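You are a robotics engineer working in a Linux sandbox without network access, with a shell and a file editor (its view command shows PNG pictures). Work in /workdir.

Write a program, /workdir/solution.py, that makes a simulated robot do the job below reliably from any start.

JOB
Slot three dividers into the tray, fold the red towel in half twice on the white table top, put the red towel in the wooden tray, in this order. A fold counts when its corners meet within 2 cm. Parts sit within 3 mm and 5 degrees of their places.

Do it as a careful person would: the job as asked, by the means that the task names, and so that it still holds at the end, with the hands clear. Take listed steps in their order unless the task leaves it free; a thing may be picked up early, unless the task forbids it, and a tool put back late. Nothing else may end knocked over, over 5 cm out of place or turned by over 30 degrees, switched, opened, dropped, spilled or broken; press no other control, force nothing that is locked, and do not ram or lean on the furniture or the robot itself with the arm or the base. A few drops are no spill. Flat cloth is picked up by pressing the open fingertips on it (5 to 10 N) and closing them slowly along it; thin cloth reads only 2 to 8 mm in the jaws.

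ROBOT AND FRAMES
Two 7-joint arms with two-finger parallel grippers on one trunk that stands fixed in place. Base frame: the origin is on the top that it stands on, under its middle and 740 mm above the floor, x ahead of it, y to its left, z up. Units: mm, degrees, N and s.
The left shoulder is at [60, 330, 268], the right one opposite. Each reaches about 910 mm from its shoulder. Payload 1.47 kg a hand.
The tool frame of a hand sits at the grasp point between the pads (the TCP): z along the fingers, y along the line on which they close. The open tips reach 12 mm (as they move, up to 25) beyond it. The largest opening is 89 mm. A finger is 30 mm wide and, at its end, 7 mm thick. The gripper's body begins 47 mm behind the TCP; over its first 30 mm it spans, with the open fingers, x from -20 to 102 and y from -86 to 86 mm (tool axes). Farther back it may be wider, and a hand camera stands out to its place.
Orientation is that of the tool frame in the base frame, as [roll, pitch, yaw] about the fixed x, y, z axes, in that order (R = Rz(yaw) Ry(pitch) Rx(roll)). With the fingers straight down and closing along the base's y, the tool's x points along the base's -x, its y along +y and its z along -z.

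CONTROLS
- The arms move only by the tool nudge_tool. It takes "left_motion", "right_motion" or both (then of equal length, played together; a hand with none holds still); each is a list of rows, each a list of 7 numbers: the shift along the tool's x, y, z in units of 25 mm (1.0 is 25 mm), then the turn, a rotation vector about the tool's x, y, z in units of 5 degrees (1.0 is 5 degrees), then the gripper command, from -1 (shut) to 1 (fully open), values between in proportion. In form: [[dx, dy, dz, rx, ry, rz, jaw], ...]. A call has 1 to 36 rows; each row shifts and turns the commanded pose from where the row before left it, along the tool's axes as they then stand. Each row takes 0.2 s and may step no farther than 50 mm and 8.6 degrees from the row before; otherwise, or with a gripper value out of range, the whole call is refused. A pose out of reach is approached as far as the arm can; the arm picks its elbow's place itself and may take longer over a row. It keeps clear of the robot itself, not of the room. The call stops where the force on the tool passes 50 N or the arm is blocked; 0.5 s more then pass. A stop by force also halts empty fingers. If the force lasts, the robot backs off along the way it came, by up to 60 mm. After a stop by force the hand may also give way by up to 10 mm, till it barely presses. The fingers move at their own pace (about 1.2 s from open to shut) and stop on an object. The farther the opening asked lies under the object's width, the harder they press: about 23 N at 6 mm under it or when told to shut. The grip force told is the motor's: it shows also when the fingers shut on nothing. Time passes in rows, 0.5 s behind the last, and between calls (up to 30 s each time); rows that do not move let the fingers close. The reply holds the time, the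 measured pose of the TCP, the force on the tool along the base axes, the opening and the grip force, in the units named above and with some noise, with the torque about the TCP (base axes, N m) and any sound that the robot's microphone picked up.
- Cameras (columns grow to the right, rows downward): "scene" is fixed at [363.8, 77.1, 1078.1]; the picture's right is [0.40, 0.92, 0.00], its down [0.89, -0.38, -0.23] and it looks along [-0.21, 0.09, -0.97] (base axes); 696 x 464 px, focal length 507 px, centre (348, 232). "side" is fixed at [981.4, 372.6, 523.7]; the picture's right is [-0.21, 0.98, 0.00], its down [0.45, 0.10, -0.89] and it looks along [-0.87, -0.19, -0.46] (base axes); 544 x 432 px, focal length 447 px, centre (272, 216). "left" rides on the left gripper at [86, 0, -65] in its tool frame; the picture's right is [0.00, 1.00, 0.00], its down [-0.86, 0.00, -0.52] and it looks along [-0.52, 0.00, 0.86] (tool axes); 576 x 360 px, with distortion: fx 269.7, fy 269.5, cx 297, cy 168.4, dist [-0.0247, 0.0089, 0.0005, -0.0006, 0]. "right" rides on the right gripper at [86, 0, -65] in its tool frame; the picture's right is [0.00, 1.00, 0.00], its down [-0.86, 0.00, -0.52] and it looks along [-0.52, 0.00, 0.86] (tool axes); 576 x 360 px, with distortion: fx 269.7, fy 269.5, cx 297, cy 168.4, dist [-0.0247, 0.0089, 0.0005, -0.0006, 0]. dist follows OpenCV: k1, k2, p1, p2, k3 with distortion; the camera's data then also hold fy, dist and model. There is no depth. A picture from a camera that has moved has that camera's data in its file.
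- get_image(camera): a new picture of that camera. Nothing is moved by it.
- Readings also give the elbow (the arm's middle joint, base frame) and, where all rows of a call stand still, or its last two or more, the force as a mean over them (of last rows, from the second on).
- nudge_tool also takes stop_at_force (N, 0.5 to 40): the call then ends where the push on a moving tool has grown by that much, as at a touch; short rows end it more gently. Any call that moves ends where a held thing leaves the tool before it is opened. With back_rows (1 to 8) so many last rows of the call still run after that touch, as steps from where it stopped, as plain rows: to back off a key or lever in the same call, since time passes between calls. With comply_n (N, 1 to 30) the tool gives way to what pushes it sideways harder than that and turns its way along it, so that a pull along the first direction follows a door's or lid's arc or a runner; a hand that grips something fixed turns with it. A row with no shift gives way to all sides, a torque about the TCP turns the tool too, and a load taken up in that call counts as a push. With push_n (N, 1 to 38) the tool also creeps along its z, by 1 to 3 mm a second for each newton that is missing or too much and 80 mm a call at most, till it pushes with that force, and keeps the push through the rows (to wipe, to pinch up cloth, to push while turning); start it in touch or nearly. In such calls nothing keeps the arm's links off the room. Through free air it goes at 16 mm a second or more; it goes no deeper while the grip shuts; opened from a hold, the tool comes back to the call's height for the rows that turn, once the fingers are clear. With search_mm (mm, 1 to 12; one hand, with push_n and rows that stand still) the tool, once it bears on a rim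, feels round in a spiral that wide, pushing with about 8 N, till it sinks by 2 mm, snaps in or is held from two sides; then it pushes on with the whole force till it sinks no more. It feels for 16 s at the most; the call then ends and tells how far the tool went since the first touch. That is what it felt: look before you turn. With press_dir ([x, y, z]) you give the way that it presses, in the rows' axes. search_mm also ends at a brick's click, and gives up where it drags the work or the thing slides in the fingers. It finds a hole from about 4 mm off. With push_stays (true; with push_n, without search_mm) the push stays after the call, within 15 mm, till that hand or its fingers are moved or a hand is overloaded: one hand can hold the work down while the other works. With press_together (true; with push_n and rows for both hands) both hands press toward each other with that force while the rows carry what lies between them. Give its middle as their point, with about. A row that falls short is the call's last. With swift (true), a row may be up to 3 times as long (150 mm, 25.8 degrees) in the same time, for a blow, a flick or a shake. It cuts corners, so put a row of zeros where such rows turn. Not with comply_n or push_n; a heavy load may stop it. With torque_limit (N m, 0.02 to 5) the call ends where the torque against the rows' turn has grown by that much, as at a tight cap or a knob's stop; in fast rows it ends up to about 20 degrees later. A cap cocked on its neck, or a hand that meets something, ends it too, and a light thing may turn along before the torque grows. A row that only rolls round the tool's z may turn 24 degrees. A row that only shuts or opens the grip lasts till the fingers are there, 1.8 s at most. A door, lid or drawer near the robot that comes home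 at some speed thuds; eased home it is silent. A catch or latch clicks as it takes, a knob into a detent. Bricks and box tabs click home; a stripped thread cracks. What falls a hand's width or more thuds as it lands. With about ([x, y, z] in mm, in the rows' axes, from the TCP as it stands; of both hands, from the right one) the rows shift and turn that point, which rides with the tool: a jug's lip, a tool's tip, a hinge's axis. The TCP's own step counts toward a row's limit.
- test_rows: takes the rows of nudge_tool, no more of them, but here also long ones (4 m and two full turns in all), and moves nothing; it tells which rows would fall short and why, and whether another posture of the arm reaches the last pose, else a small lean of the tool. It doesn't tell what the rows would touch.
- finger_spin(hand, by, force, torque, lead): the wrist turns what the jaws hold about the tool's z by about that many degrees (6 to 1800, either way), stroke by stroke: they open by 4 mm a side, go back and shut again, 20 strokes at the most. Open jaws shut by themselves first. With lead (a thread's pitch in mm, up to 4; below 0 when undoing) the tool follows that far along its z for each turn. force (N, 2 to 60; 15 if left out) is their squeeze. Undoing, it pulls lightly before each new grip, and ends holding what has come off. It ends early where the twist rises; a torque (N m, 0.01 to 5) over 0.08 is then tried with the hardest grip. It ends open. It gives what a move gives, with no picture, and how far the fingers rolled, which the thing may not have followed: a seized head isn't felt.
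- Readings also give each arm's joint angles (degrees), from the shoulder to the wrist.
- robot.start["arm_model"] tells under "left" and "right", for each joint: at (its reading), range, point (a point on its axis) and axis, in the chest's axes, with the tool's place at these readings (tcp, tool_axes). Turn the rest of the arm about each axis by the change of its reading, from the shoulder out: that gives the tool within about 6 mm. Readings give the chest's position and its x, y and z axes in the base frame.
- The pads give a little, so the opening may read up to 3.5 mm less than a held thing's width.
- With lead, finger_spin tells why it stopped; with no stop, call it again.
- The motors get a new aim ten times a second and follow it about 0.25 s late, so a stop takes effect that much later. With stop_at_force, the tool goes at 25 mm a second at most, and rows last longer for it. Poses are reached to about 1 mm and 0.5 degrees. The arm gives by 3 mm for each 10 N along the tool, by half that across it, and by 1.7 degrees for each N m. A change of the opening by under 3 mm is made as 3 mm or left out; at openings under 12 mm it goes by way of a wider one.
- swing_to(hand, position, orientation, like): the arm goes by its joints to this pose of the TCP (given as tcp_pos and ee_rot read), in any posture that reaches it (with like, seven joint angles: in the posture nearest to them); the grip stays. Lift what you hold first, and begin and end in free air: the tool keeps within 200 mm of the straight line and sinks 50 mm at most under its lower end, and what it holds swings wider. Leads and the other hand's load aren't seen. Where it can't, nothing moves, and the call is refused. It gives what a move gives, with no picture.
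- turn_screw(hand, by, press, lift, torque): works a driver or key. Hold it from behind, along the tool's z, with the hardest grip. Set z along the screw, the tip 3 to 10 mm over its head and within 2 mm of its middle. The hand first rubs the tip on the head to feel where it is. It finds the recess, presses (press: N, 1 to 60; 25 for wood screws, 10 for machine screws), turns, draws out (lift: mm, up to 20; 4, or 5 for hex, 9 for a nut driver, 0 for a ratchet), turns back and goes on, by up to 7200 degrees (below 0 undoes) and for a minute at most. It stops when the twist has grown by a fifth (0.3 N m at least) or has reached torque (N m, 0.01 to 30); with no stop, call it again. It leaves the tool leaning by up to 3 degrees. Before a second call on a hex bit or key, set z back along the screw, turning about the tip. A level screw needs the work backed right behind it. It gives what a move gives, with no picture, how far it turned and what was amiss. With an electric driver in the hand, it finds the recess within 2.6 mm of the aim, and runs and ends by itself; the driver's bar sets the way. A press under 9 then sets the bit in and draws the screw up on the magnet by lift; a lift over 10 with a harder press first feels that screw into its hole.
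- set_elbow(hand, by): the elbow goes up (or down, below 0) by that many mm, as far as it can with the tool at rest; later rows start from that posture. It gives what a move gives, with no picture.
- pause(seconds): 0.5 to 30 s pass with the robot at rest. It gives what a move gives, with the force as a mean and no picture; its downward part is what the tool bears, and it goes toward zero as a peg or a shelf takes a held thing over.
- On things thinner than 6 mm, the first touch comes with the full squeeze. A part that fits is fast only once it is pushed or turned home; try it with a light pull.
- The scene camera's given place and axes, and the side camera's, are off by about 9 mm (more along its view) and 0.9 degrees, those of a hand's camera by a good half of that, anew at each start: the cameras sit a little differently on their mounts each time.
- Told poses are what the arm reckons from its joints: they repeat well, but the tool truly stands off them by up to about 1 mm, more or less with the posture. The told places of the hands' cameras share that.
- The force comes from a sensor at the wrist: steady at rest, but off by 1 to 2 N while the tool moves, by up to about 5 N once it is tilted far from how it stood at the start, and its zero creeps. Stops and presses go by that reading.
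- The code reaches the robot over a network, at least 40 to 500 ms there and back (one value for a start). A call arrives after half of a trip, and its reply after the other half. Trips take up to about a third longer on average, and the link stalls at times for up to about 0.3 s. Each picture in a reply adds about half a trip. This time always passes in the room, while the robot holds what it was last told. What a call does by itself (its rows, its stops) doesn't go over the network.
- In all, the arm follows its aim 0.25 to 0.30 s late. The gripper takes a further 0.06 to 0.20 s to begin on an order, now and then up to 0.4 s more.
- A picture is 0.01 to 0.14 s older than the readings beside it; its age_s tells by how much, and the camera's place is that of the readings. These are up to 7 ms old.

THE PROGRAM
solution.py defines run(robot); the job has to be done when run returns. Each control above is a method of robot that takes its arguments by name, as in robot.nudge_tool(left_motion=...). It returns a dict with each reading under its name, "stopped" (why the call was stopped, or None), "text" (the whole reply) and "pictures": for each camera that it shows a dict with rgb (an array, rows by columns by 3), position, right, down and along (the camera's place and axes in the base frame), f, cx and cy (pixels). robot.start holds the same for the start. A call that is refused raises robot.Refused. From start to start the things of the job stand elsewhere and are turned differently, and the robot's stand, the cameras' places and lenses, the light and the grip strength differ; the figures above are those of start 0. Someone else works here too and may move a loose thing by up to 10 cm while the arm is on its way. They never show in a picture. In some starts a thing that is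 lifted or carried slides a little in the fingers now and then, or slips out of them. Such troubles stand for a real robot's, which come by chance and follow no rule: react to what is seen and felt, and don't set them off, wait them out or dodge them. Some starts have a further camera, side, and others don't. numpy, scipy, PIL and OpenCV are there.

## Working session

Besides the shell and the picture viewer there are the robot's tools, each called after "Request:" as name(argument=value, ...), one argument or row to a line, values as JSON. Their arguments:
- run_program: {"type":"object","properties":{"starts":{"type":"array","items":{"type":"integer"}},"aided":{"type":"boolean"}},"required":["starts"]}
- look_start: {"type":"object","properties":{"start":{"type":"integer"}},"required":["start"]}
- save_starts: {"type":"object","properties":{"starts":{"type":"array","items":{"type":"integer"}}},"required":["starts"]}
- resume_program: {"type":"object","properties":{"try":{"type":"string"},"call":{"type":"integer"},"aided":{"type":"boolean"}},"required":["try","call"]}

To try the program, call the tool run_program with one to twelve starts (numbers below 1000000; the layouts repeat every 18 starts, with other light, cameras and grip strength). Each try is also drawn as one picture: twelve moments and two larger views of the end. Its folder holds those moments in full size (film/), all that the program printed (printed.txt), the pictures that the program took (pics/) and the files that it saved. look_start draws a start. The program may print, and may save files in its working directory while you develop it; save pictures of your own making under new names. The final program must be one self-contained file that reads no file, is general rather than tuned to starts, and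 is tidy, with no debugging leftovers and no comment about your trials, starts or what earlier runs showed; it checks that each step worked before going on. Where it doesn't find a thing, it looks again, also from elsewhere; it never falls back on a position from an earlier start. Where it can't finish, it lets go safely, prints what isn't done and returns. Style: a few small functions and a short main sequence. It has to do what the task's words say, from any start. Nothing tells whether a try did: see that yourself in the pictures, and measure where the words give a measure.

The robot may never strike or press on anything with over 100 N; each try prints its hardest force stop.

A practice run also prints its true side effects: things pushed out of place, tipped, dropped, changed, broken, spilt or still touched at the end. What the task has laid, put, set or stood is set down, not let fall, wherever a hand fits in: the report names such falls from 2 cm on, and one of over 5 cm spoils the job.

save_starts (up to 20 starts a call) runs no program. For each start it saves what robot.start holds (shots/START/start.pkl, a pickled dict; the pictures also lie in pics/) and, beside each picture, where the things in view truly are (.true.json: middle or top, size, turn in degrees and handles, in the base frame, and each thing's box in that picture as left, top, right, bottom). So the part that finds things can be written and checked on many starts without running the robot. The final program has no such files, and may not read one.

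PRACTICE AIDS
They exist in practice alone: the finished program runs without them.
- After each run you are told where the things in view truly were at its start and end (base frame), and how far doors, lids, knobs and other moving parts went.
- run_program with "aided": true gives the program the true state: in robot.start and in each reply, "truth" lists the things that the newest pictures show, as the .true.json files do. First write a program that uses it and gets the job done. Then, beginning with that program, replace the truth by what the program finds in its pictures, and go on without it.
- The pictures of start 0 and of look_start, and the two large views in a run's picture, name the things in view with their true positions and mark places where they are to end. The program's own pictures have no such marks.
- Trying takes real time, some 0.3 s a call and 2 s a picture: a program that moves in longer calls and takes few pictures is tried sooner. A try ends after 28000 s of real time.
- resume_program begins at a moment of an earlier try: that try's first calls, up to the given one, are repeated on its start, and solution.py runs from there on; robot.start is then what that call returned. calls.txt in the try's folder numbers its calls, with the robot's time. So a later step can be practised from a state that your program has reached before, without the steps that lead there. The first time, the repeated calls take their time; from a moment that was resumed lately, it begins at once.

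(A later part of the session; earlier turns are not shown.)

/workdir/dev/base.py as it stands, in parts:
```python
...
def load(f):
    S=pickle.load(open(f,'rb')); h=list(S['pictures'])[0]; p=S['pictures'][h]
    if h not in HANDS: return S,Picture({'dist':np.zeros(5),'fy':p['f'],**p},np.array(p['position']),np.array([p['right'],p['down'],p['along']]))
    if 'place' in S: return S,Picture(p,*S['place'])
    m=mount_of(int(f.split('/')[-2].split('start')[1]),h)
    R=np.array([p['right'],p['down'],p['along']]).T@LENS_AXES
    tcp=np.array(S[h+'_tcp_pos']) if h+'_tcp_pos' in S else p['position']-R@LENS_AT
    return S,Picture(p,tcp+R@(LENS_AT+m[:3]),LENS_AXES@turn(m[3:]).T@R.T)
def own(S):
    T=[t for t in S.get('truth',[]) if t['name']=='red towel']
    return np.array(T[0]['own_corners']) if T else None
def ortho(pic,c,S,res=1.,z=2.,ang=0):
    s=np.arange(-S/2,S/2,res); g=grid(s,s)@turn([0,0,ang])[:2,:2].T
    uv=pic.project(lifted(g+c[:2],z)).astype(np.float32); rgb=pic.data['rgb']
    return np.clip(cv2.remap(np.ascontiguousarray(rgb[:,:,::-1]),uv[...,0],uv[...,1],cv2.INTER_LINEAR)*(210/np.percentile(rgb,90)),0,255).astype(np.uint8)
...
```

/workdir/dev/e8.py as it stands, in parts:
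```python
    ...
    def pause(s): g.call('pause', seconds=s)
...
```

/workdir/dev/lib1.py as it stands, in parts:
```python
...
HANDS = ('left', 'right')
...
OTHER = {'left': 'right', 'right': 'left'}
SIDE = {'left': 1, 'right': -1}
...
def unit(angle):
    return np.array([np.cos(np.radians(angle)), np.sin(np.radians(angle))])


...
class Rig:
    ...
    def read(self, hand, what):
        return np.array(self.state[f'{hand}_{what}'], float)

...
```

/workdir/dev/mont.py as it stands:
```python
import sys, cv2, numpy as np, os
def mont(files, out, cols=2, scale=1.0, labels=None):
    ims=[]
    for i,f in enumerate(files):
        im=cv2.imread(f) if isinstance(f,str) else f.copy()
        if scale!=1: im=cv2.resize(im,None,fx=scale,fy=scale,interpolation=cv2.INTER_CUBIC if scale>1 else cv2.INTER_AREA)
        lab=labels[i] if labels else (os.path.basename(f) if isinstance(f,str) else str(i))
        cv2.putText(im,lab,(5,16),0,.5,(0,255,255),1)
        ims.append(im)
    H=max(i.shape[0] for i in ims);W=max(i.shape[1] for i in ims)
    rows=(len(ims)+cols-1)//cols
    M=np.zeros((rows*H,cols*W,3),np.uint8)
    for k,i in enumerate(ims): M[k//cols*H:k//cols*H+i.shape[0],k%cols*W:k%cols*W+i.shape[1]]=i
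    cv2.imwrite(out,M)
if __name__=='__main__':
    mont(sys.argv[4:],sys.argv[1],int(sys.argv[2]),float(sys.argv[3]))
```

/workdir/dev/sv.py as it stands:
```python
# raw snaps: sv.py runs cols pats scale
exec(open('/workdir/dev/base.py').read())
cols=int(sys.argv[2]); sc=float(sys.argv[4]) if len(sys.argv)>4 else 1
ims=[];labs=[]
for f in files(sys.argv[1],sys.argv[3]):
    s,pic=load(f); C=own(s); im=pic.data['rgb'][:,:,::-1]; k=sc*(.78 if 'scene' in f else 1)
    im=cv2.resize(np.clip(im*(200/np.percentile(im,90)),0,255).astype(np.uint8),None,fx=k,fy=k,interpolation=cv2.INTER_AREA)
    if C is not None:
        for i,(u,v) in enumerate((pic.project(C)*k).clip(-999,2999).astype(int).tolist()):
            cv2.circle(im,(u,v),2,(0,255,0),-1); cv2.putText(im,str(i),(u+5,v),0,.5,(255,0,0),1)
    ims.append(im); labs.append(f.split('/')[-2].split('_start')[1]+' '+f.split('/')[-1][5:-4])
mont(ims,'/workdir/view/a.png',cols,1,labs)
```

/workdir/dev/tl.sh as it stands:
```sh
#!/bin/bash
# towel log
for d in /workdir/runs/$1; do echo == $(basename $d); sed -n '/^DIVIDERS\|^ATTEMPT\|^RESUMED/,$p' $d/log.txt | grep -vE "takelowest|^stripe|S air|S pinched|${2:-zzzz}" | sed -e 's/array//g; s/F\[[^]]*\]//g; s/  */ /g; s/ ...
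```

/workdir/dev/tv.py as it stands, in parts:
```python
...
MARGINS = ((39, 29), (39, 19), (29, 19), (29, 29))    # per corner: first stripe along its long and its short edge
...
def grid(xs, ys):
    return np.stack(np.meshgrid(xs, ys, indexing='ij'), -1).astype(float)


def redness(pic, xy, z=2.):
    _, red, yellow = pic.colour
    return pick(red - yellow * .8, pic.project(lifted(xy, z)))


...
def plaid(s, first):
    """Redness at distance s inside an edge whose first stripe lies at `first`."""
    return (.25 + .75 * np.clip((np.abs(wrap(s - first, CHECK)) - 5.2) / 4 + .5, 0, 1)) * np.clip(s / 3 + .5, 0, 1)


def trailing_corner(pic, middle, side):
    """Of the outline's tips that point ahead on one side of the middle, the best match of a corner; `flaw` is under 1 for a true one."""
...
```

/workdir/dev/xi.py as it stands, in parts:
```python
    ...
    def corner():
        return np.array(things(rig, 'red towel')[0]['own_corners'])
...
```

View /workdir/view/a.png

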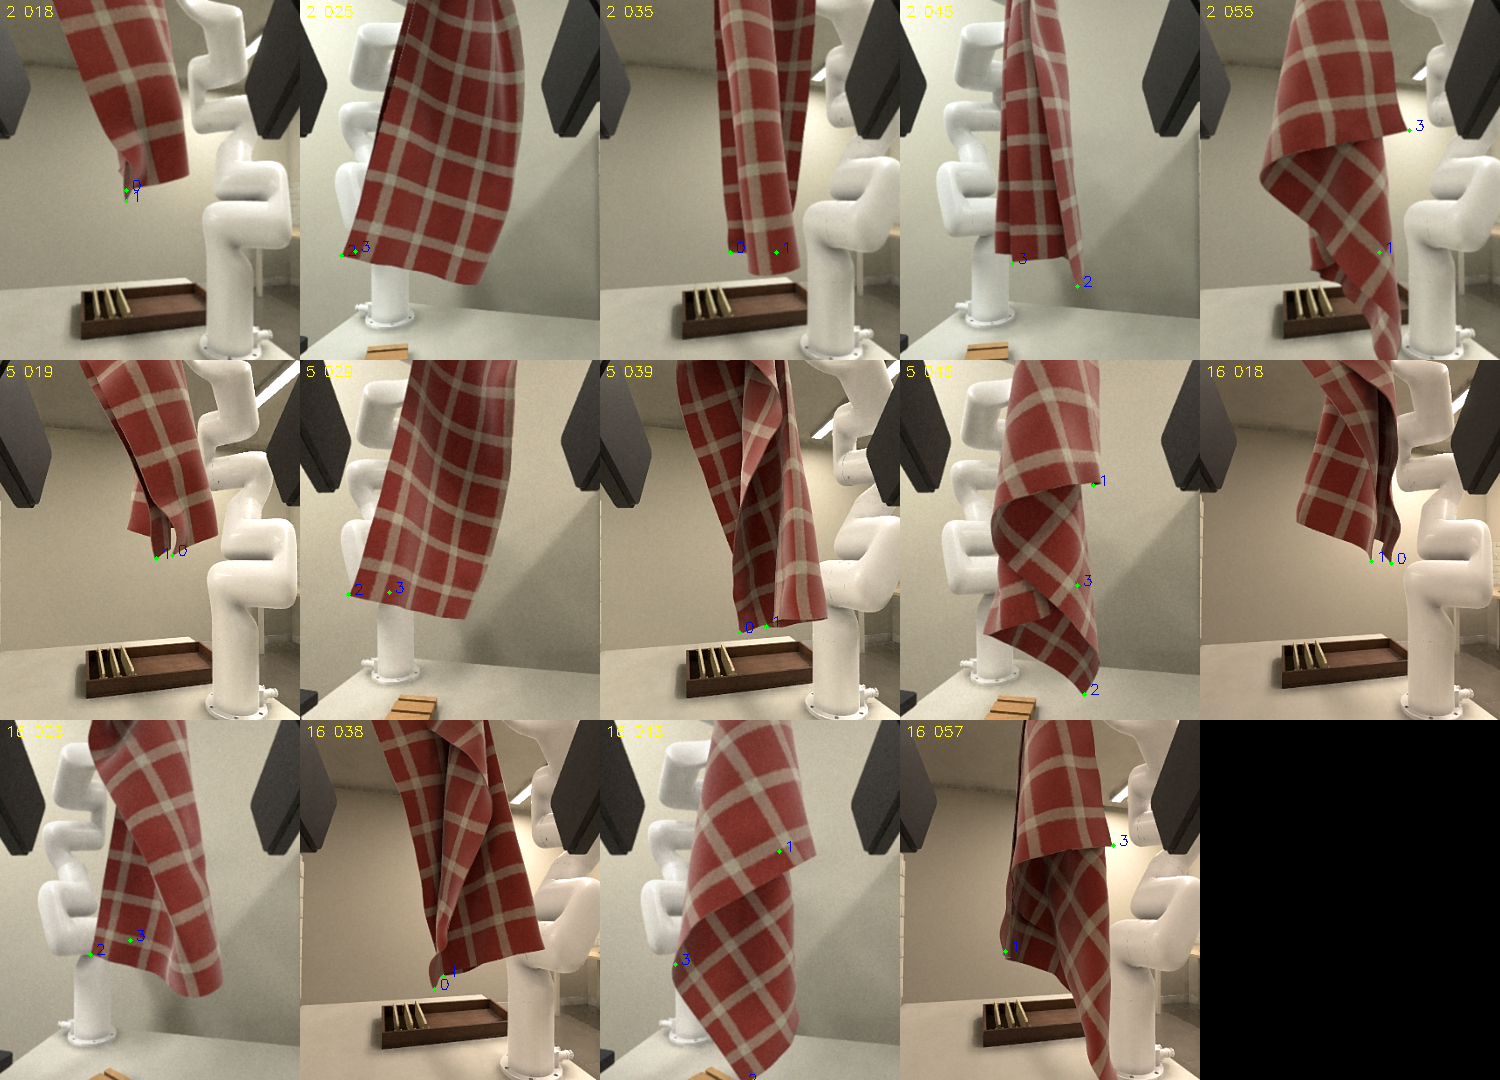

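```bash
cd /workdir/runs; for d in $(grep -l "hanging" */log.txt | xargs dirname); do echo == $d; grep -B4 -A5 " hanging " $d/log.txt | grep -E "closed|hanging|laid|seepacket|^packet|VARI" | sed -e 's/array//g; s/F\[[^]]*\]//g; s/  */ /g; s/\([0-9]\.[0-9][0-9]\)[0-9]*/\1/g; s/, /,/g; s/t [0-9.]* call/c/' | cut -c1-140; done | tail -120; cat ../dev/x27.py
```

```text
== 059_start8
packet [314.9 145.5] 28.13 [211.6 174.1]
 T #22 hanging c 157 ([[365,483,55],[355,498,73],[353,498,50],[353,495,67]],0.1,232.0,'spread',25)
 T #23 laid c 163 ([[314,475,28],[255,519,12],[293,492,13],[287,512,29]],0.18,57.0,'spread',75)
== 084_start12
 T #42 seepacket c 253 ([[402,-215,6],[409,-201,1],[412,-210,6],[412,-210,8]],0.26,21.0,'spread',16)
packet [ 307.8 -128.3] -1.75 [210.6 157. ] 0.98
 S closed c 258 | l [320 480 400 0 10 0] w30.4 | r [ 260 -126 28 -92 0 -1] w8.1 
 T #43 hanging c 262 ([[379,-214,79],[353,-186,62],[353,-209,67],[380,-211,75]],0.07,277.0,'spread',41)
 T #45 laid c 270 ([[202,-642,16],[207,-627,8],[201,-647,13],[200,-646,16]],0.21,68.0,'spread',21)
== 085_start8
packet [323. 137.3] 2.73 [205.7 156.1] 0.98
 S closed c 16 | l [276 134 28 93 0 1] w5.9 | r [ 320 -480 400 0 10 0] w29.7 
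 T #4 hanging c 21 ([[399,187,67],[395,161,1],[386,160,1],[397,171,75]],0.1,252.0,'spread',75)
 T #6 laid c 29 ([[369,623,7],[463,519,-2],[462,501,-8],[363,613,25]],0.26,58.0,'spread',154)
 T #7 seepacket c 34 ([[369,623,7],[464,517,-3],[462,500,-9],[363,613,25]],0.27,58.0,'spread',155)
packet [321.8 552. ] -23.76 [280.6 142.4] 0.83
== 086_start8
packet [323.1 137.8] 2.78 [205.8 156.1] 0.98
 S closed c 16 | l [374 139 29 -87 0 1] w16.5 | r [ 320 -480 400 0 10 0] w29.7 
 T #4 hanging c 21 ([[291,211,238],[280,201,227],[346,74,77],[292,199,255]],0.12,261.0,'spread',224)
 T #6 laid c 29 ([[198,473,29],[193,487,17],[342,590,7],[197,484,46]],0.2,53.0,'spread',186)
 T #7 seepacket c 34 ([[185,470,7],[163,480,7],[342,590,7],[168,488,22]],0.23,39.0,'spread',210)
packet [273.5 550.3] 3.42 [203.7 155.7] 0.93
== 090_start8
packet [318.1 125.1] -1.47 [205.5 161.9] 0.97
 S closed c 8 | l [278 124 28 88 0 0] w9.2 | r [ 320 -480 400 0 10 0] w29.7 
 T #2 hanging c 12 ([[428,201,86],[402,199,80],[400,203,73],[431,160,89]],0.07,246.0,'spread',55)
 T #3 laid c 19 ([[377,632,19],[379,630,9],[379,634,7],[375,592,29]],0.21,48.0,'spread',47)
 T #4 seepacket c 24 ([[378,632,19],[379,630,9],[379,634,7],[375,593,30]],0.22,44.0,'spread',47)
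packet [288.6 549.6] -0.00 [181.7 166.7] 0.96
== 091_start8
packet [318.3 125. ] -1.52 [205.4 161.9] 0.98
 S closed c 8 | l [268 125 28 88 0 -4] w8.7 | r [ 320 -480 400 0 10 0] w29.7 
 T #2 hanging c 12 ([[408,198,66],[380,194,59],[379,190,52],[415,156,73]],0.07,246.0,'spread',53)
 T #3 laid c 19 ([[381,633,18],[383,629,7],[385,626,7],[378,593,30]],0.22,48.0,'spread',43)
 T #4 seepacket c 24 ([[381,633,18],[383,629,7],[385,626,7],[378,593,30]],0.24,37.0,'spread',43)
packet [283. 549.8] -0.33 [199.7 167.8] 0.96
== 092_start8
packet [318.1 125. ] -1.49 [205.7 161.9] 0.98
 S closed c 8 | l [278 144 30 89 0 0] w13.7 | r [ 320 -480 400 0 10 0] w29.7 
 T #2 hanging c 12 ([[427,210,91],[399,209,82],[396,214,76],[429,170,96]],0.08,250.0,'spread',58)
 T #3 laid c 19 ([[371,641,19],[377,637,9],[379,642,7],[370,604,30]],0.21,48.0,'spread',45)
 T #4 seepacket c 24 ([[370,641,20],[377,637,9],[378,642,7],[369,605,30]],0.22,45.0,'spread',44)
packet [288.6 553.9] 3.11 [184.2 165.6] 0.95
== 095_start10
 S closed c 166 | l [260 121 29 89 0 0] w8.0 | r [ 320 -480 400 0 10 0] w30.0 
 T #23 hanging c 170 ([[385,107,1],[385,55,168],[395,172,50],[395,114,2]],0.12,251.0,'spread',176)
 T #24 laid c 178 ([[458,509,-7],[293,487,41],[394,647,8],[461,539,-10]],0.29,61.0,'spread',192)
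 T #25 seepacket c 183 ([[459,512,-9],[297,487,41],[394,647,8],[463,541,-11]],0.3,60.0,'spread',189)
packet [322.5 540.8] 13.47 [221.6 223.4] 0.80
== 107_start10
 S closed c 146 | l [286 134 29 88 0 0] w3.2 | r [ 320 -480 400 0 10 0] w30.4 
 T #19 hanging c 150 ([[423,157,2],[410,182,55],[430,189,82],[427,152,1]],0.1,244.0,'spread',89)
 T #20 laid c 158 ([[462,532,-11],[401,589,8],[378,628,14],[458,532,1]],0.27,67.0,'spread',129)
 T #21 seepacket c 163 ([[464,532,-12],[401,599,8],[376,632,15],[459,532,0]],0.28,65.0,'spread',135)
packet [324.5 534.9] 3.22 [239.4 190.5] 0.78 [440.7 607.2] [ 1.2 24.2] 2.15
== 108_start9
 S closed c 302 | l [291 140 30 92 0 0] w12.8 | r [ 492 -487 440 -20 0 0] w29.5 
 T #54 hanging c 306 ([[415,217,76],[424,226,80],[437,219,87],[407,181,51]],0.07,246.0,'spread',60)
 T #55 laid c 314 ([[379,630,7],[378,636,14],[379,629,18],[401,581,23]],0.22,44.0,'spread',60)
 T #56 seepacket c 319 ([[378,631,7],[377,637,14],[378,629,18],[401,584,19]],0.25,45.0,'spread',58)
packet [296.6 544.5] -1.84 [196.5 179.8] 0.89 [379.3 634.7] [2.7 7.6] 0.35
_take_up, _take_diagonal, _first = take_up, take_diagonal, [1]
def take_up(rig, side):
    if not _first: _take_up(rig, side)
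def take_diagonal(rig, side):
    return _first.pop() * 524 if _first else _take_diagonal(rig, side)
@guarded
def run(robot):
    rig = resumed(robot); side = 1; log('RESUMED')
    try:
        packet = fold_towel(rig, side); log('FOLDED', is_neat(packet[0], 1), _C[0])
        tray = inspect_tray(rig, Tray(np.array([222., 550.]), 180.))[0]
        log('STOWED', is_neat(stow_towel(rig, tray, *packet), 1))
    except Setback as e:
        log('SETBACK', e); truth(rig, 'setback')
```

```bash
cd /workdir/dev; for s in 0 8 9 13 16; do ./tl.sh "108_start$s" 'genexpr|^lowest|^tray|^rim|^seated| P |File|raise|\^|Traceback|^seeming|frontend' 170 | sed -n '/^==/p; /double/,/^ATTEMPT/p'; done
```

```text
== 108_start0
 T #46 double c 259 ([[526,312,26],[520,-6,23],[508,-12,26],[518,309,24]],0.04,242.0,'spread',324)
 T #47 secondfold c 268 ([[406,316,8],[411,-4,2],[407,-9,1],[407,313,2]],0.51,8.0,'spread',325)
rect [302.9 152. ] 0.32 [212.7 323. ] 0.98
 S closed c 275 | l [ 206 24 27 -180 0 1] w7.6 | r [370 29 28 1 -10 -1] w7.1 
 S again c 279 | l [ 205 29 27 -180 0 1] w6.9 | r [370 29 28 1 -10 -1] w7.1 
 T #48 secondfold c 282 ([[424,269,8],[407,-2,79],[406,8,68],[423,268,2]],0.43,92.0,'spread',281)
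behind 0.0
 T #49 secondfold c 286 ([[434,193,8],[407,78,68],[406,89,57],[433,193,2]],0.31,81.0,'spread',135)
 T #50 secondfold c 287 ([[434,193,8],[407,78,68],[406,89,57],[433,193,2]],0.31,81.0,'spread',135)
seen {'left': ([221. ,222.1]),'right': ([433.3,199. ])} bite 37.99
 T #51 seepacket c 297 ([[434,199,7],[435,200,15],[430,176,22],[432,197,2]],0.26,26.0,'spread',29)
packet [325.1 130.8] -5.77 [206.3 157.7] 0.97 [435.5 197.7] [ 3. 12.] 0.97
 T #52 seepacket c 305 ([[435,200,5],[438,203,6],[432,236,7],[433,198,2]],0.26,31.0,'spread',38)
packet [326. 158.9] -5.58 [210.7 169.6] 0.93 [439.3 232.4] [ 6. -1.5] 0.58
FOLDED False 594.3 305
SETBACK its corners did not meet 594.3 305
 T #53 setback c 306 ([[435,200,5],[438,203,6],[432,236,7],[433,198,2]],0.26,31.0,'spread',38)
ATTEMPT 1.2 594.3 306
== 108_start8
== 108_start9
 T #45 double c 242 ([[526,312,27],[528,-6,24],[504,-12,25],[518,310,24]],0.05,242.0,'spread',324)
 T #46 secondfold c 251 ([[408,316,2],[413,-7,3],[412,-10,1],[409,314,1]],0.51,7.0,'spread',326)
rect [304.6 151.7] 0.62 [212.5 322.4] 0.98
 S closed c 258 | l [ 210 24 27 -180 0 1] w6.8 | r [371 31 28 1 -10 -1] w5.5 
 T #47 secondfold c 261 ([[423,272,3],[402,-3,82],[408,8,76],[424,272,1]],0.43,96.0,'spread',287)
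behind 0.0
 T #48 secondfold c 265 ([[429,199,3],[402,77,73],[408,88,67],[429,198,1]],0.29,86.0,'spread',143)
 T #49 secondfold c 266 ([[429,199,3],[402,77,73],[408,87,67],[429,198,1]],0.29,86.0,'spread',143)
seen {'left': ([212.,215.]),'right': ([427.8,203. ])} bite 37.70
 T #50 seepacket c 276 ([[429,204,3],[429,202,18],[428,176,22],[429,203,1]],0.26,25.0,'spread',34)
packet [323.9 130.3] -3.25 [205.1 156.1] 0.97 [429.1 202.7] [-0.3 9. ] 1.22
 T #51 seepacket c 284 ([[427,224,3],[430,227,14],[430,209,21],[428,223,1]],0.26,24.0,'spread',24)
packet [329.4 142.8] 1.93 [205.3 158.3] 0.98 [429.8 224.9] [ 0. 12.] 0.44
 T #52 seepacket c 292 ([[427,224,3],[430,228,12],[430,215,17],[428,223,1]],0.26,24.0,'spread',18)
packet [329.2 143.4] 2.30 [204.9 157.9] 0.98 [428.9 226.2] [ 0. 10.5] 0.37
FOLDED True 634.2 292
 S closed c 302 | l [291 140 30 92 0 0] w12.8 | r [ 492 -487 440 -20 0 0] w29.5 
 T #54 hanging c 306 ([[415,217,76],[424,226,80],[437,219,87],[407,181,51]],0.07,246.0,'spread',60)
 T #55 laid c 314 ([[379,630,7],[378,636,14],[379,629,18],[401,581,23]],0.22,44.0,'spread',60)
 T #56 seepacket c 319 ([[378,631,7],[377,637,14],[378,629,18],[401,584,19]],0.25,45.0,'spread',58)
packet [296.6 544.5] -1.84 [196.5 179.8] 0.89 [379.3 634.7] [2.7 7.6] 0.35
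STOWED False 693.4 319
SETBACK it did not stay folded in the tray 693.4 319
 T #57 setback c 320 ([[378,631,7],[377,637,14],[378,629,18],[401,584,19]],0.25,45.0,'spread',58)
ATTEMPT 1.2 693.4 320
== 108_start13
== 108_start16
 T #67 double c 322 ([[528,-315,25],[528,6,24],[511,11,24],[515,-311,23]],0.05,241.0,'spread',326)
 T #68 secondfold c 331 ([[411,-320,2],[420,3,1],[411,7,1],[409,-315,1]],0.51,17.0,'spread',327)
rect [ 306.8 -153.5] -1.28 [218.1 324.7] 0.99
 S closed c 338 | l [380 -32 29 0 -10 1] w6.4 | r [211 -22 28 180 0 -1] w11.2 
 S again c 342 | l [380 -33 29 0 -10 1] w6.4 | r [210 -25 27 180 0 -1] w11.2 
 S again c 346 | l [380 -33 29 0 -10 1] w6.4 | r [210 -26 27 180 0 -1] w11.5 
 S again c 350 | l [380 -33 29 0 -10 1] w6.4 | r [211 -27 27 180 0 -1] w10.9 
 T #69 secondfold c 353 ([[433,-269,3],[407,2,81],[405,-8,70],[427,-270,1]],0.44,94.0,'spread',284)
behind 0.0
 T #70 secondfold c 357 ([[440,-196,3],[407,-77,71],[405,-87,60],[434,-197,1]],0.31,85.0,'spread',141)
 T #71 secondfold c 358 ([[440,-196,3],[407,-77,71],[405,-87,60],[434,-197,1]],0.31,85.0,'spread',141)
seen {'right': ([ 238.2,-229.2]),'left': ([ 439. ,-200.1])} bite 39.80
 T #72 seepacket c 368 ([[441,-197,3],[440,-200,12],[433,-170,22],[435,-198,1]],0.26,25.0,'spread',35)
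packet [ 329.4 -130.7] 6.50 [207.3 158.4] 0.97 [ 441.9 -197.4] [ 5.6 10.7] 1.14
 T #73 seepacket c 376 ([[441,-198,3],[441,-202,5],[439,-235,5],[436,-199,1]],0.26,37.0,'spread',37)
packet [ 330.5 -161.6] 7.14 [212.6 168.5] 0.91 [ 444.3 -232.1] [ 6. -1.5] 0.52
FOLDED False 786.1 376
SETBACK its corners did not meet 786.1 376
 T #74 setback c 377 ([[441,-198,3],[441,-202,5],[439,-235,5],[436,-199,1]],0.26,37.0,'spread',37)
ATTEMPT 1.2 786.1 377
```

```bash
cd /workdir; cp solution.py /tmp/sol108.py; cat > solution.py <<'E'
import time
def run(robot):
    t=time.time(); robot.pause(seconds=6.); print('wall', t % 1000, time.time() % 1000, robot.start['t'])
E
```

```text
(no output)
```

Request:
resume_program(
  try="095_start10",
  call=1,
  aided=true,
)

```text
start 10: the program ran to its end; ended at 11 s after 1 calls; force stops 0; side effects: none; picture: runs/109_start10/film.png
truly, at the start (base frame, mm): tray divider middle [296.0, -152.0, 30.0], turned 173.0 degrees; tray divider middle [301.0, -112.0, 30.0], turned 173.0 degrees; tray divider middle [306.0, -72.0, 30.0], turned 173.0 degrees; red towel middle [234.0, 74.0, 20.0], its own corners [[328.0, 141.0, 1.0], [240.0, 188.0, 23.0], [83.0, 20.0, 1.0], [293.0, -11.0, 3.0]], 26% lying open; white table top top [100.0, 200.0, 0.0], turned 90.0 degrees; wooden tray top [274.0, 550.0, 6.0], turned 90.0 degrees; wooden tray middle [222.0, 550.0, 20.0], turned 90.0 degrees; slotted block middle [301.0, -112.0, 11.0], turned 173.0 degrees
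truly, at the end (base frame, mm): tray divider middle [296.0, -152.0, 30.0], turned 173.0 degrees; tray divider middle [301.0, -112.0, 30.0], turned 173.0 degrees; tray divider middle [306.0, -72.0, 30.0], turned 173.0 degrees; red towel middle [234.0, 74.0, 20.0], its own corners [[328.0, 141.0, 1.0], [240.0, 188.0, 23.0], [83.0, 20.0, 1.0], [293.0, -11.0, 3.0]], 26% lying open; white table top top [100.0, 200.0, 0.0], turned 90.0 degrees; wooden tray top [274.0, 550.0, 6.0], turned 90.0 degrees; slotted block middle [301.0, -112.0, 11.0], turned 173.0 degrees; wooden tray middle [222.0, 550.0, 20.0], turned 90.0 degrees
wall 94.4037573337555 98.17052149772644 4.6
```

Request:
resume_program(
  try="108_start9",
  call=1,
  aided=true,
)

```text
start 9: the program ran to its end; ended at 12 s after 1 calls; force stops 0; side effects: none; picture: runs/110_start9/film.png
truly, at the start (base frame, mm): tray divider middle [294.0, -148.0, 30.0], turned 160.0 degrees; tray divider middle [308.0, -110.0, 30.0], turned 160.0 degrees; tray divider middle [322.0, -72.0, 30.0], turned 160.0 degrees; red towel middle [235.0, 147.0, 19.0], its own corners [[316.0, 213.0, 1.0], [206.0, 245.0, 1.0], [103.0, 62.0, 1.0], [262.0, 0.0, 1.0]], 27% lying open; white table top top [100.0, 200.0, 0.0], turned 90.0 degrees; wooden tray top [274.0, 550.0, 6.0], turned 90.0 degrees; wooden tray middle [222.0, 550.0, 20.0], turned 90.0 degrees; slotted block middle [308.0, -110.0, 11.0], turned 160.0 degrees
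truly, at the end (base frame, mm): tray divider middle [294.0, -148.0, 30.0], turned 160.0 degrees; tray divider middle [308.0, -110.0, 30.0], turned 160.0 degrees; tray divider middle [322.0, -72.0, 30.0], turned 160.0 degrees; red towel middle [235.0, 147.0, 19.0], its own corners [[316.0, 213.0, 1.0], [206.0, 245.0, 1.0], [103.0, 62.0, 1.0], [262.0, 0.0, 1.0]], 27% lying open; white table top top [100.0, 200.0, 0.0], turned 90.0 degrees; wooden tray top [274.0, 550.0, 6.0], turned 90.0 degrees; slotted block middle [308.0, -110.0, 11.0], turned 160.0 degrees; wooden tray middle [222.0, 550.0, 20.0], turned 90.0 degrees
wall 121.19487380981445 124.41811513900757 4.5
```

```bash
cd /workdir; cp /tmp/sol108.py solution.py; ls runs | tail -3
```

```text
108_start9
109_start10
110_start9
```

```bash
cd /workdir/dev; grep -h "^ends\|^front\|^seeming" ../runs/10[4-8]*/log.txt | sed 's/array//g; s/\([0-9]\.[0-9]\)[0-9]*/\1/g' | cut -c1-100; cat > t42.py <<'E'
exec(open('/workdir/dev/base.py').read())
ims=[];labs=[]
for d in sorted(glob.glob('/workdir/runs/108*')):
    fs=sorted(glob.glob(d+'/snap_*genexpr*')); st=int(d.split('start')[1]); side=1 if st in (0,3,8,9,10,13,17) else -1
    for f in fs:
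        S,pic=load(f); C=own(S); h=list(S['pictures'])[0]
        if S[OTHER[h]+'_gripper_width']>8 or abs(S[h+'_tcp_pos'][2]-130)>10: continue
        try: c=trailing_corner(pic,140*side,SIDE[h]); t=f'{c.name} {c.flaw:.1f}'
        except Setback: t='none'
        im=np.clip(pic.data['rgb'][:,:,::-1]*(200/np.percentile(pic.data['rgb'],90)),0,255).astype(np.uint8)
        print(st,f.split('/')[-1][5:14],t,C is not None and C.astype(int).tolist())
        ims.append(cv2.resize(im,None,fx=.5,fy=.5,interpolation=cv2.INTER_AREA)); labs.append(f'{st} {h} {t}')
mont(ims,'/workdir/view/a.png',6,1,labs)
E
python t42.py
```

```text
front 454.9 -0.5
seeming 68.9
ends {'left': ([298.7, 229.2]), 'right': ([341.3,  51.6])} 13.5 227.6
front 456.0 -0.4
seeming 70.9
ends {'left': ([323. , 257.7]), 'right': ([341.2,  58.9])} 5.2 244.6
front 452.0 -0.4
seeming 73.9
ends {'left': ([334.6, 291. ]), 'right': ([338.9,  21. ])} 0.9 315.0
front 454.9 -0.6
seeming 79.0
ends {'left': ([337.1, 291. ]), 'right': ([337.4,  18. ])} 0.0 318.0
front 515.0 -0.1
ends {'left': ([289.7, -19. ]), 'right': ([ 289.3, -288. ])} -0.0 314.0
front 549.9 -0.1
ends {'left': ([339.8, -19. ]), 'right': ([ 337.4, -286. ])} -0.5 312.0
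front 539.4 -0.1
ends {'left': ([317.6, -18. ]), 'right': ([ 321.1, -289. ])} 0.7 316.0
front 547.0 -0.1
ends {'left': ([329.5, -18. ]), 'right': ([ 324.4, -287. ])} -1.0 314.0
front 535.0 -0.1
ends {'left': ([332.2, -24. ]), 'right': ([ 328.8, -295. ])} -0.7 316.0
front 454.0 -0.4
seeming 78.8
ends {'left': ([336.7, 290. ]), 'right': ([337.4,  20. ])} 0.1 315.0
0 032_left_ 3 0.7 [[260, -134, 128], [320, 130, 6], [260, 417, 127], [395, 200, 1]]
0 033_right none [[260, -134, 128], [320, 130, 7], [260, 417, 127], [395, 200, 1]]
0 039_left_ 3 0.7 [[261, -132, 129], [406, 76, 7], [260, 408, 128], [414, 201, 1]]
0 040_right 1 1.0 [[261, -132, 129], [406, 76, 7], [260, 408, 128], [414, 201, 1]]
1 032_left_ 1 0.7 [[260, 123, 125], [402, -46, 3], [259, -407, 122], [398, -237, 1]]
1 033_right 3 0.6 [[260, 123, 125], [402, -46, 3], [259, -407, 122], [398, -237, 1]]
1 050_left_ 3 1.4 [[260, -404, 124], [417, -224, 3], [260, 126, 131], [386, -61, 1]]
1 051_right 1 1.8 [[260, -404, 124], [417, -224, 3], [260, 126, 131], [386, -61, 1]]
12 032_left_ 1 0.8 [[259, 127, 129], [408, -82, 9], [260, -413, 122], [402, -199, 1]]
12 033_right 3 0.9 [[259, 127, 129], [408, -82, 9], [260, -413, 122], [402, -199, 1]]
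13 032_left_ 3 0.7 [[260, -127, 128], [396, 83, 1], [262, 413, 134], [398, 208, 1]]
13 033_right 1 1.5 [[260, -127, 128], [396, 83, 1], [262, 413, 134], [398, 208, 1]]
13 057_left_ none [[261, -127, 118], [289, 90, 1], [260, 406, 128], [249, 145, 8]]
16 055_left_ none [[261, 127, 130], [339, -62, 6], [261, -412, 129], [390, -198, 2]]
16 061_left_ 1 0.7 [[262, 128, 131], [402, -81, 6], [261, -408, 130], [397, -208, 2]]
16 062_right 3 0.9 [[262, 128, 131], [402, -81, 6], [261, -408, 130], [397, -208, 2]]
2 059_left_ 1 1.3 [[261, 133, 139], [402, -67, 2], [259, -418, 121], [410, -201, 1]]
2 060_right 3 0.9 [[261, 133, 139], [402, -67, 2], [259, -418, 121], [410, -201, 1]]
3 036_left_ 2 0.6 [[395, 41, 7], [260, -119, 130], [377, 252, 1], [258, 403, 111]]
3 037_right 0 0.7 [[395, 41, 7], [261, -119, 130], [377, 252, 1], [258, 403, 111]]
5 050_left_ 2 2.6 [[261, 131, 123], [346, -57, 3], [262, -410, 91], [390, -178, 1]]
5 051_right 3 0.7 [[261, 131, 123], [346, -58, 3], [262, -410, 91], [390, -178, 1]]
8 038_left_ 3 1.0 [[260, -130, 128], [418, 66, 1], [260, 409, 126], [373, 227, 1]]
8 039_right 2 2.0 [[261, -130, 128], [418, 66, 1], [260, 409, 126], [373, 227, 1]]
8 053_left_ none [[273, -122, 93], [330, 39, 1], [259, 404, 121], [244, 293, 64]]
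9 031_left_ 3 1.0 [[261, -125, 128], [287, 114, 1], [260, 417, 125], [405, 203, 1]]
9 032_right none [[261, -125, 128], [287, 114, 1], [260, 417, 125], [405, 203, 1]]
9 038_left_ 3 0.6 [[262, -129, 124], [412, 84, 1], [261, 410, 124], [415, 201, 1]]
9 039_right 0 2.1 [[262, -129, 124], [412, 84, 1], [261, 410, 124], [415, 201, 1]]
```

View /workdir/view/a.png

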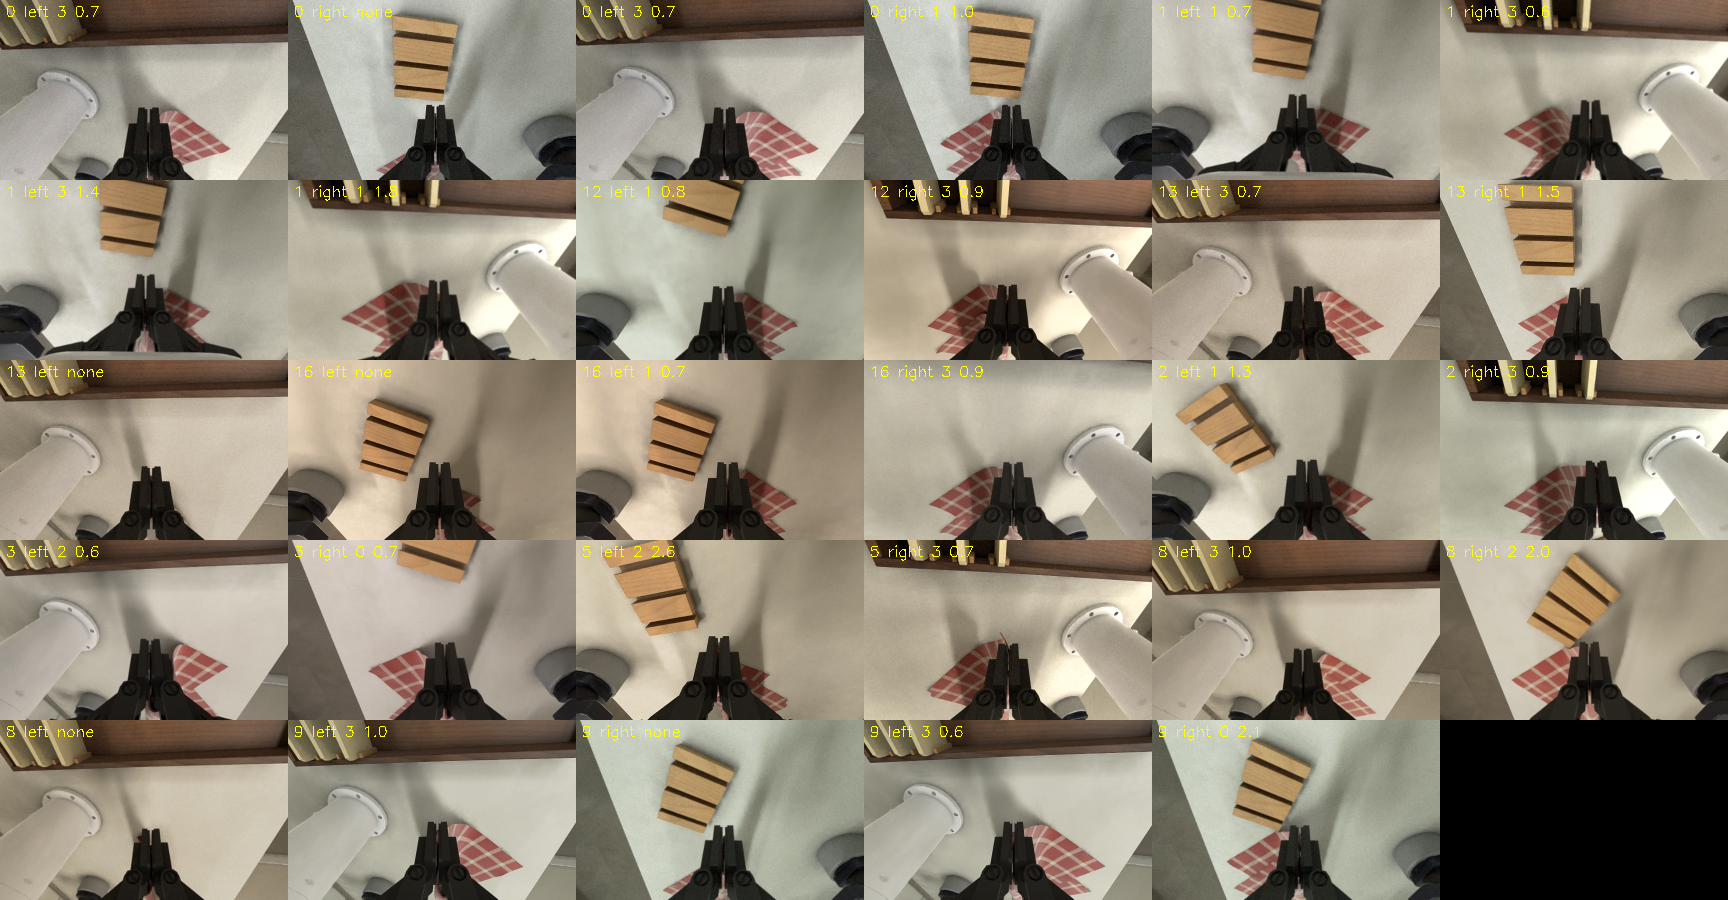

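```bash
cd /workdir/dev; for s in 8 12 13 3; do ./tl.sh "108_start$s" 'genexpr|^lowest|^tray|^rim|^seated| P |File|raise|\^|Traceback|^seeming|frontend' 170 | sed -n '/^==/p; /^prelook/,/^length/p'; grep -A8 "corner Corner(point=None\|corner Corner.*flaw=[2-9]" ../runs/108_start$s/log.txt | grep takelowest | head -1 | cut -c1-170; done; python sv.py '108_start8,108_start12,108_start13,108_start0' 4 'takecorner' 0.75
```

```text
== 108_start8
prelook Corner(point=([370.8,232.1]),inward=-170.55,name=3,flaw=0.98,gap=4.38)
 T #40 takecorner c 209 ([[196,-130,73],[412,63,1],[201,403,3],[368,226,1]],0.53,78.0,'spread',537)
corner Corner(point=([368.7,225.4]),inward=-171.27,name=3,flaw=1.16,gap=2.82)
 S closed c 214 | l [335 211 26 144 0 0] w2.8 | r [ 195 -121 75 -85 0 0] w2.0 
 S taut 358 c 219 | l [350 328 400 85 0 0] w2.8 | r [350 -29 399 -85 0 0] w2.0 
REFUSED right [333.6 210. 155.4 0. 15. 0. ]
SHORT 423.4 right hand out of reach,approached as far as the arm can: row 4 (row 4: the arm would meet the other arm; short by 19.0 mm and 0.0 degrees)
 T #41 takecorner c 230 ([[194,-33,1],[217,178,1],[344,307,1],[185,287,41]],0.28,76.0,'spread',371)
corner Corner(point=([334.1,292.2]),inward=-165.55,name=1,flaw=2.61,gap=3.63)
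SHORT 425.8 left hand out of reach,approached as far as the arm can: row 1 (row 1: the arm would meet the other arm; short by 9.0 mm and 1.0 degrees)
length 391.85
  T #42 takelowest t 442.7 call 239 ([[289, 43, 308], [372, 79, 454], [269, 63, 480], [310, 54, 647]], 0.12, 699.0, 'spread', 339)
== 108_start12
prelook Corner(point=([408.2,-79.1]),inward=-175.75,name=1,flaw=0.81,gap=4.39)
 T #34 takecorner c 155 ([[195,127,73],[405,-78,9],[162,-406,16],[399,-201,1]],0.57,81.0,'spread',537)
corner Corner(point=([ 399.7,-202.1]),inward=177.74,name=3,flaw=0.95,gap=2.82)
STOP 350.3 stopped in row 12 (right hand): the held thing left the tool; the commanded pose is now the measured one
 S closed c 161 | l [195 120 74 85 0 0] w1.6 | r [ 365 -190 26 -137 0 0] w2.5 
 S taut 364 c 167 | l [350 32 400 85 0 0] w1.6 | r [ 350 -331 400 -85 0 0] w2.5 
REFUSED left [ 333.6 -210. 155.4 0. 15. 0. ]
SHORT 392.5 left hand out of reach,approached as far as the arm can: row 4 (row 4: the arm would meet the other arm; short by 10.0 mm and 0.0 degrees)
 T #35 takecorner c 178 ([[215,35,1],[223,-191,10],[381,-273,1],[180,-291,43]],0.32,76.0,'spread',349)
corner Corner(point=([ 348.9,-280.2]),inward=175.31,name=2,flaw=1.86,gap=4.54)
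SHORT 395.9 right hand out of reach,approached as far as the arm can: row 1 (row 1: the arm would meet the other arm; short by 19.0 mm and 2.0 degrees)
length 396.06
== 108_start13
prelook Corner(point=([395.6,212.2]),inward=-175.71,name=3,flaw=0.66,gap=5.65)
 T #34 takecorner c 168 ([[196,-128,74],[386,82,1],[198,407,1],[385,208,1]],0.49,87.0,'spread',539)
corner Corner(point=([385.6,207.7]),inward=-172.66,name=3,flaw=0.64,gap=2.82)
 S closed c 173 | l [351 193 26 142 0 0] w4.4 | r [ 195 -121 76 -85 0 0] w1.7 
 S taut 364 c 179 | l [350 331 400 85 0 0] w2.3 | r [349 -32 400 -85 0 0] w1.7 
REFUSED right [333.6 210. 155.4 0. 15. 0. ]
SHORT 344.2 right hand out of reach,approached as far as the arm can: row 4 (row 4: the arm would meet the other arm; short by 10.0 mm and 0.0 degrees)
 T #35 takecorner c 190 ([[190,-22,4],[217,193,7],[342,245,7],[186,289,42]],0.29,75.0,'spread',313)
corner Corner(point=([331.2,237.5]),inward=177.09,name=3,flaw=2.17,gap=7.49)
SHORT 346.8 left hand out of reach,approached as far as the arm can: row 1 (row 1: the arm would meet the other arm; short by 19.0 mm and 2.0 degrees)
length 397.35
  T #36 takelowest t 362.9 call 199 ([[330, 122, 312], [385, 21, 358], [260, 42, 437], [308, 53, 646]], 0.12, 692.0, 'spread', 341)
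== 108_start3
prelook Corner(point=([373. ,255.7]),inward=-165.84,name=2,flaw=0.63,gap=1.51)
 T #38 takecorner c 183 ([[386,41,8],[172,-101,1],[375,255,1],[191,402,56]],0.52,97.0,'spread',506)
corner Corner(point=([386.7,40.7]),inward=164.18,name=0,flaw=0.63,gap=2.82)
 S closed c 188 | l [195 391 75 85 0 0] w1.9 | r [ 355 61 26 -115 0 0] w2.4 
 S taut 406 c 201 | l [350 353 400 85 0 0] w1.9 | r [349 -54 400 -85 0 0] w1.9 
 T #39 takecorner c 210 ([[203,-41,56],[424,172,1],[212,151,3],[207,347,1]],0.42,64.0,'spread',391)
corner Corner(point=None,inward=0,name=0,flaw=inf,gap=0)
length 481.34
  T #40 takelowest t 396.5 call 219 ([[335, 91, 677], [349, 71, 353], [270, 70, 274], [313, 178, 283]], 0.1, 677.0, 'spread', 408)
```

View /workdir/view/a.png

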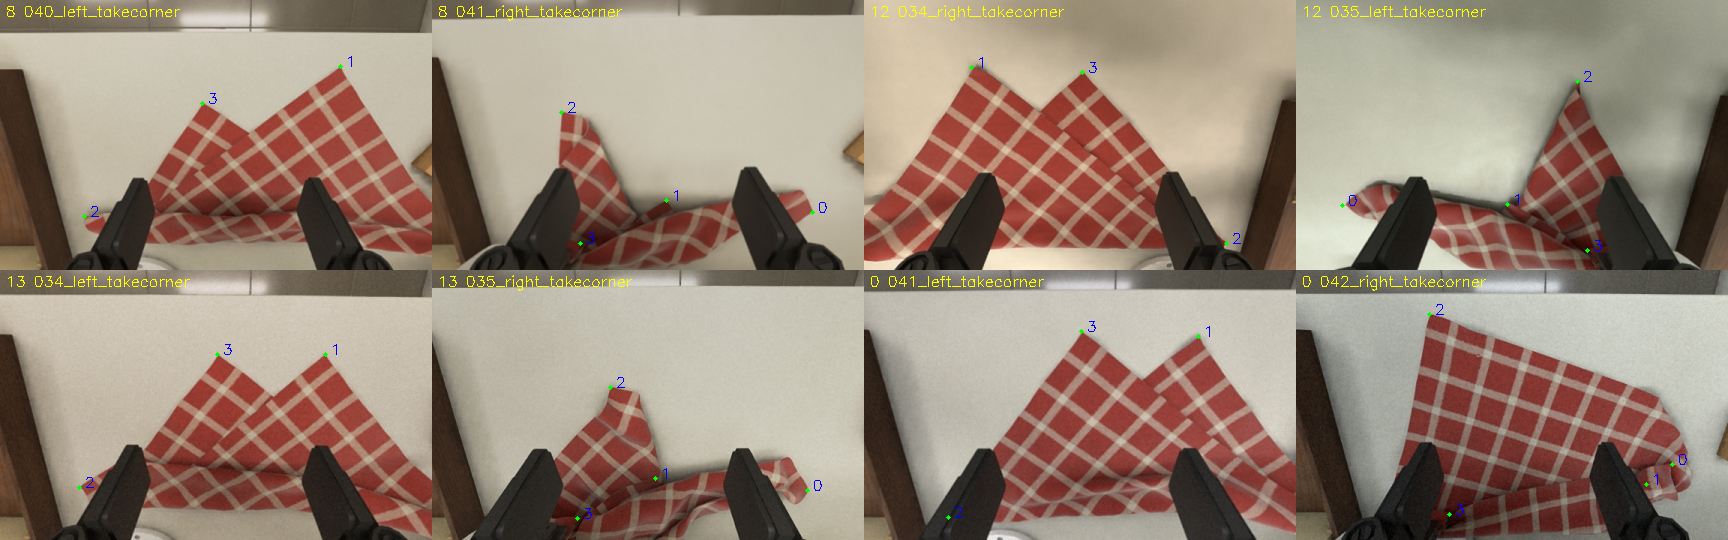

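```bash
cd /workdir/dev; cat > t43.py <<'E'
exec(open('/workdir/dev/base.py').read())
def top_flaw(pic, corner, side):
    long, short = np.arange(60, 170., 2), np.arange(3, 50., 2)
    pattern = np.outer(*[plaid(s, first) for s, first in zip((long, short), MARGINS[corner.name])])
    def error(angle, shift):
        ways = unit(corner.inward + angle + np.array([45, -45]) * side).T
        patch = redness(pic, corner.point + grid(long + shift, short) @ ways)
        e = (np.clip(patch / max(.5, np.nanpercentile(patch, 80)), 0, 1) - pattern) ** 2
        return np.sqrt(np.nanmean(e)) / .15, np.sqrt(np.nanmean(e[long>110])) / .15
    return min(error(a, s) for a in range(-5, 6) for s in (-3, 0, 3))
ims=[];labs=[]
for d in sorted(glob.glob('/workdir/runs/10[0-8]*'))+sorted(glob.glob('/workdir/runs/09[3-9]*')):
    st=int(d.split('start')[1]); side=1 if st in (0,3,8,9,10,13,17) else -1
    for f in sorted(glob.glob(d+'/snap_*takecorner*')):
        S,pic=load(f); C=own(S); h=list(S['pictures'])[0]
        if C is None: continue
        if abs(S[OTHER[h]+'_tcp_pos'][1]-140*side)<215: continue
        for e in HANDS:
            try: c=trailing_corner(pic,140*side,SIDE[e])
            except Setback: continue
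            if c.flaw>1.4: continue
            t=top_flaw(pic,c,SIDE[e])
            im=ortho(pic,c.point+[-90,-50*SIDE[e]],260,1.3)
            ims.append(im[::-1,::-1].copy()); labs.append(f'{d.split("/")[-1].replace("start","")} {e[0]} {t[0]:.1f} {t[1]:.1f}')
mont(ims,'/workdir/view/a.png',8,1,labs)
E
python t43.py; python - <<'E'
import glob,pickle
for f in sorted(glob.glob('/workdir/runs/108*/snap_*left_genexpr*')):
    S=pickle.load(open(f,'rb'))
    if abs(S['left_tcp_pos'][2]-130)<10: print(f[14:40],S['left_wrist_force'],S['right_wrist_force'],round(S['left_tcp_pos'][1]-S['right_tcp_pos'][1]))
E
```

```text
(no output)
```

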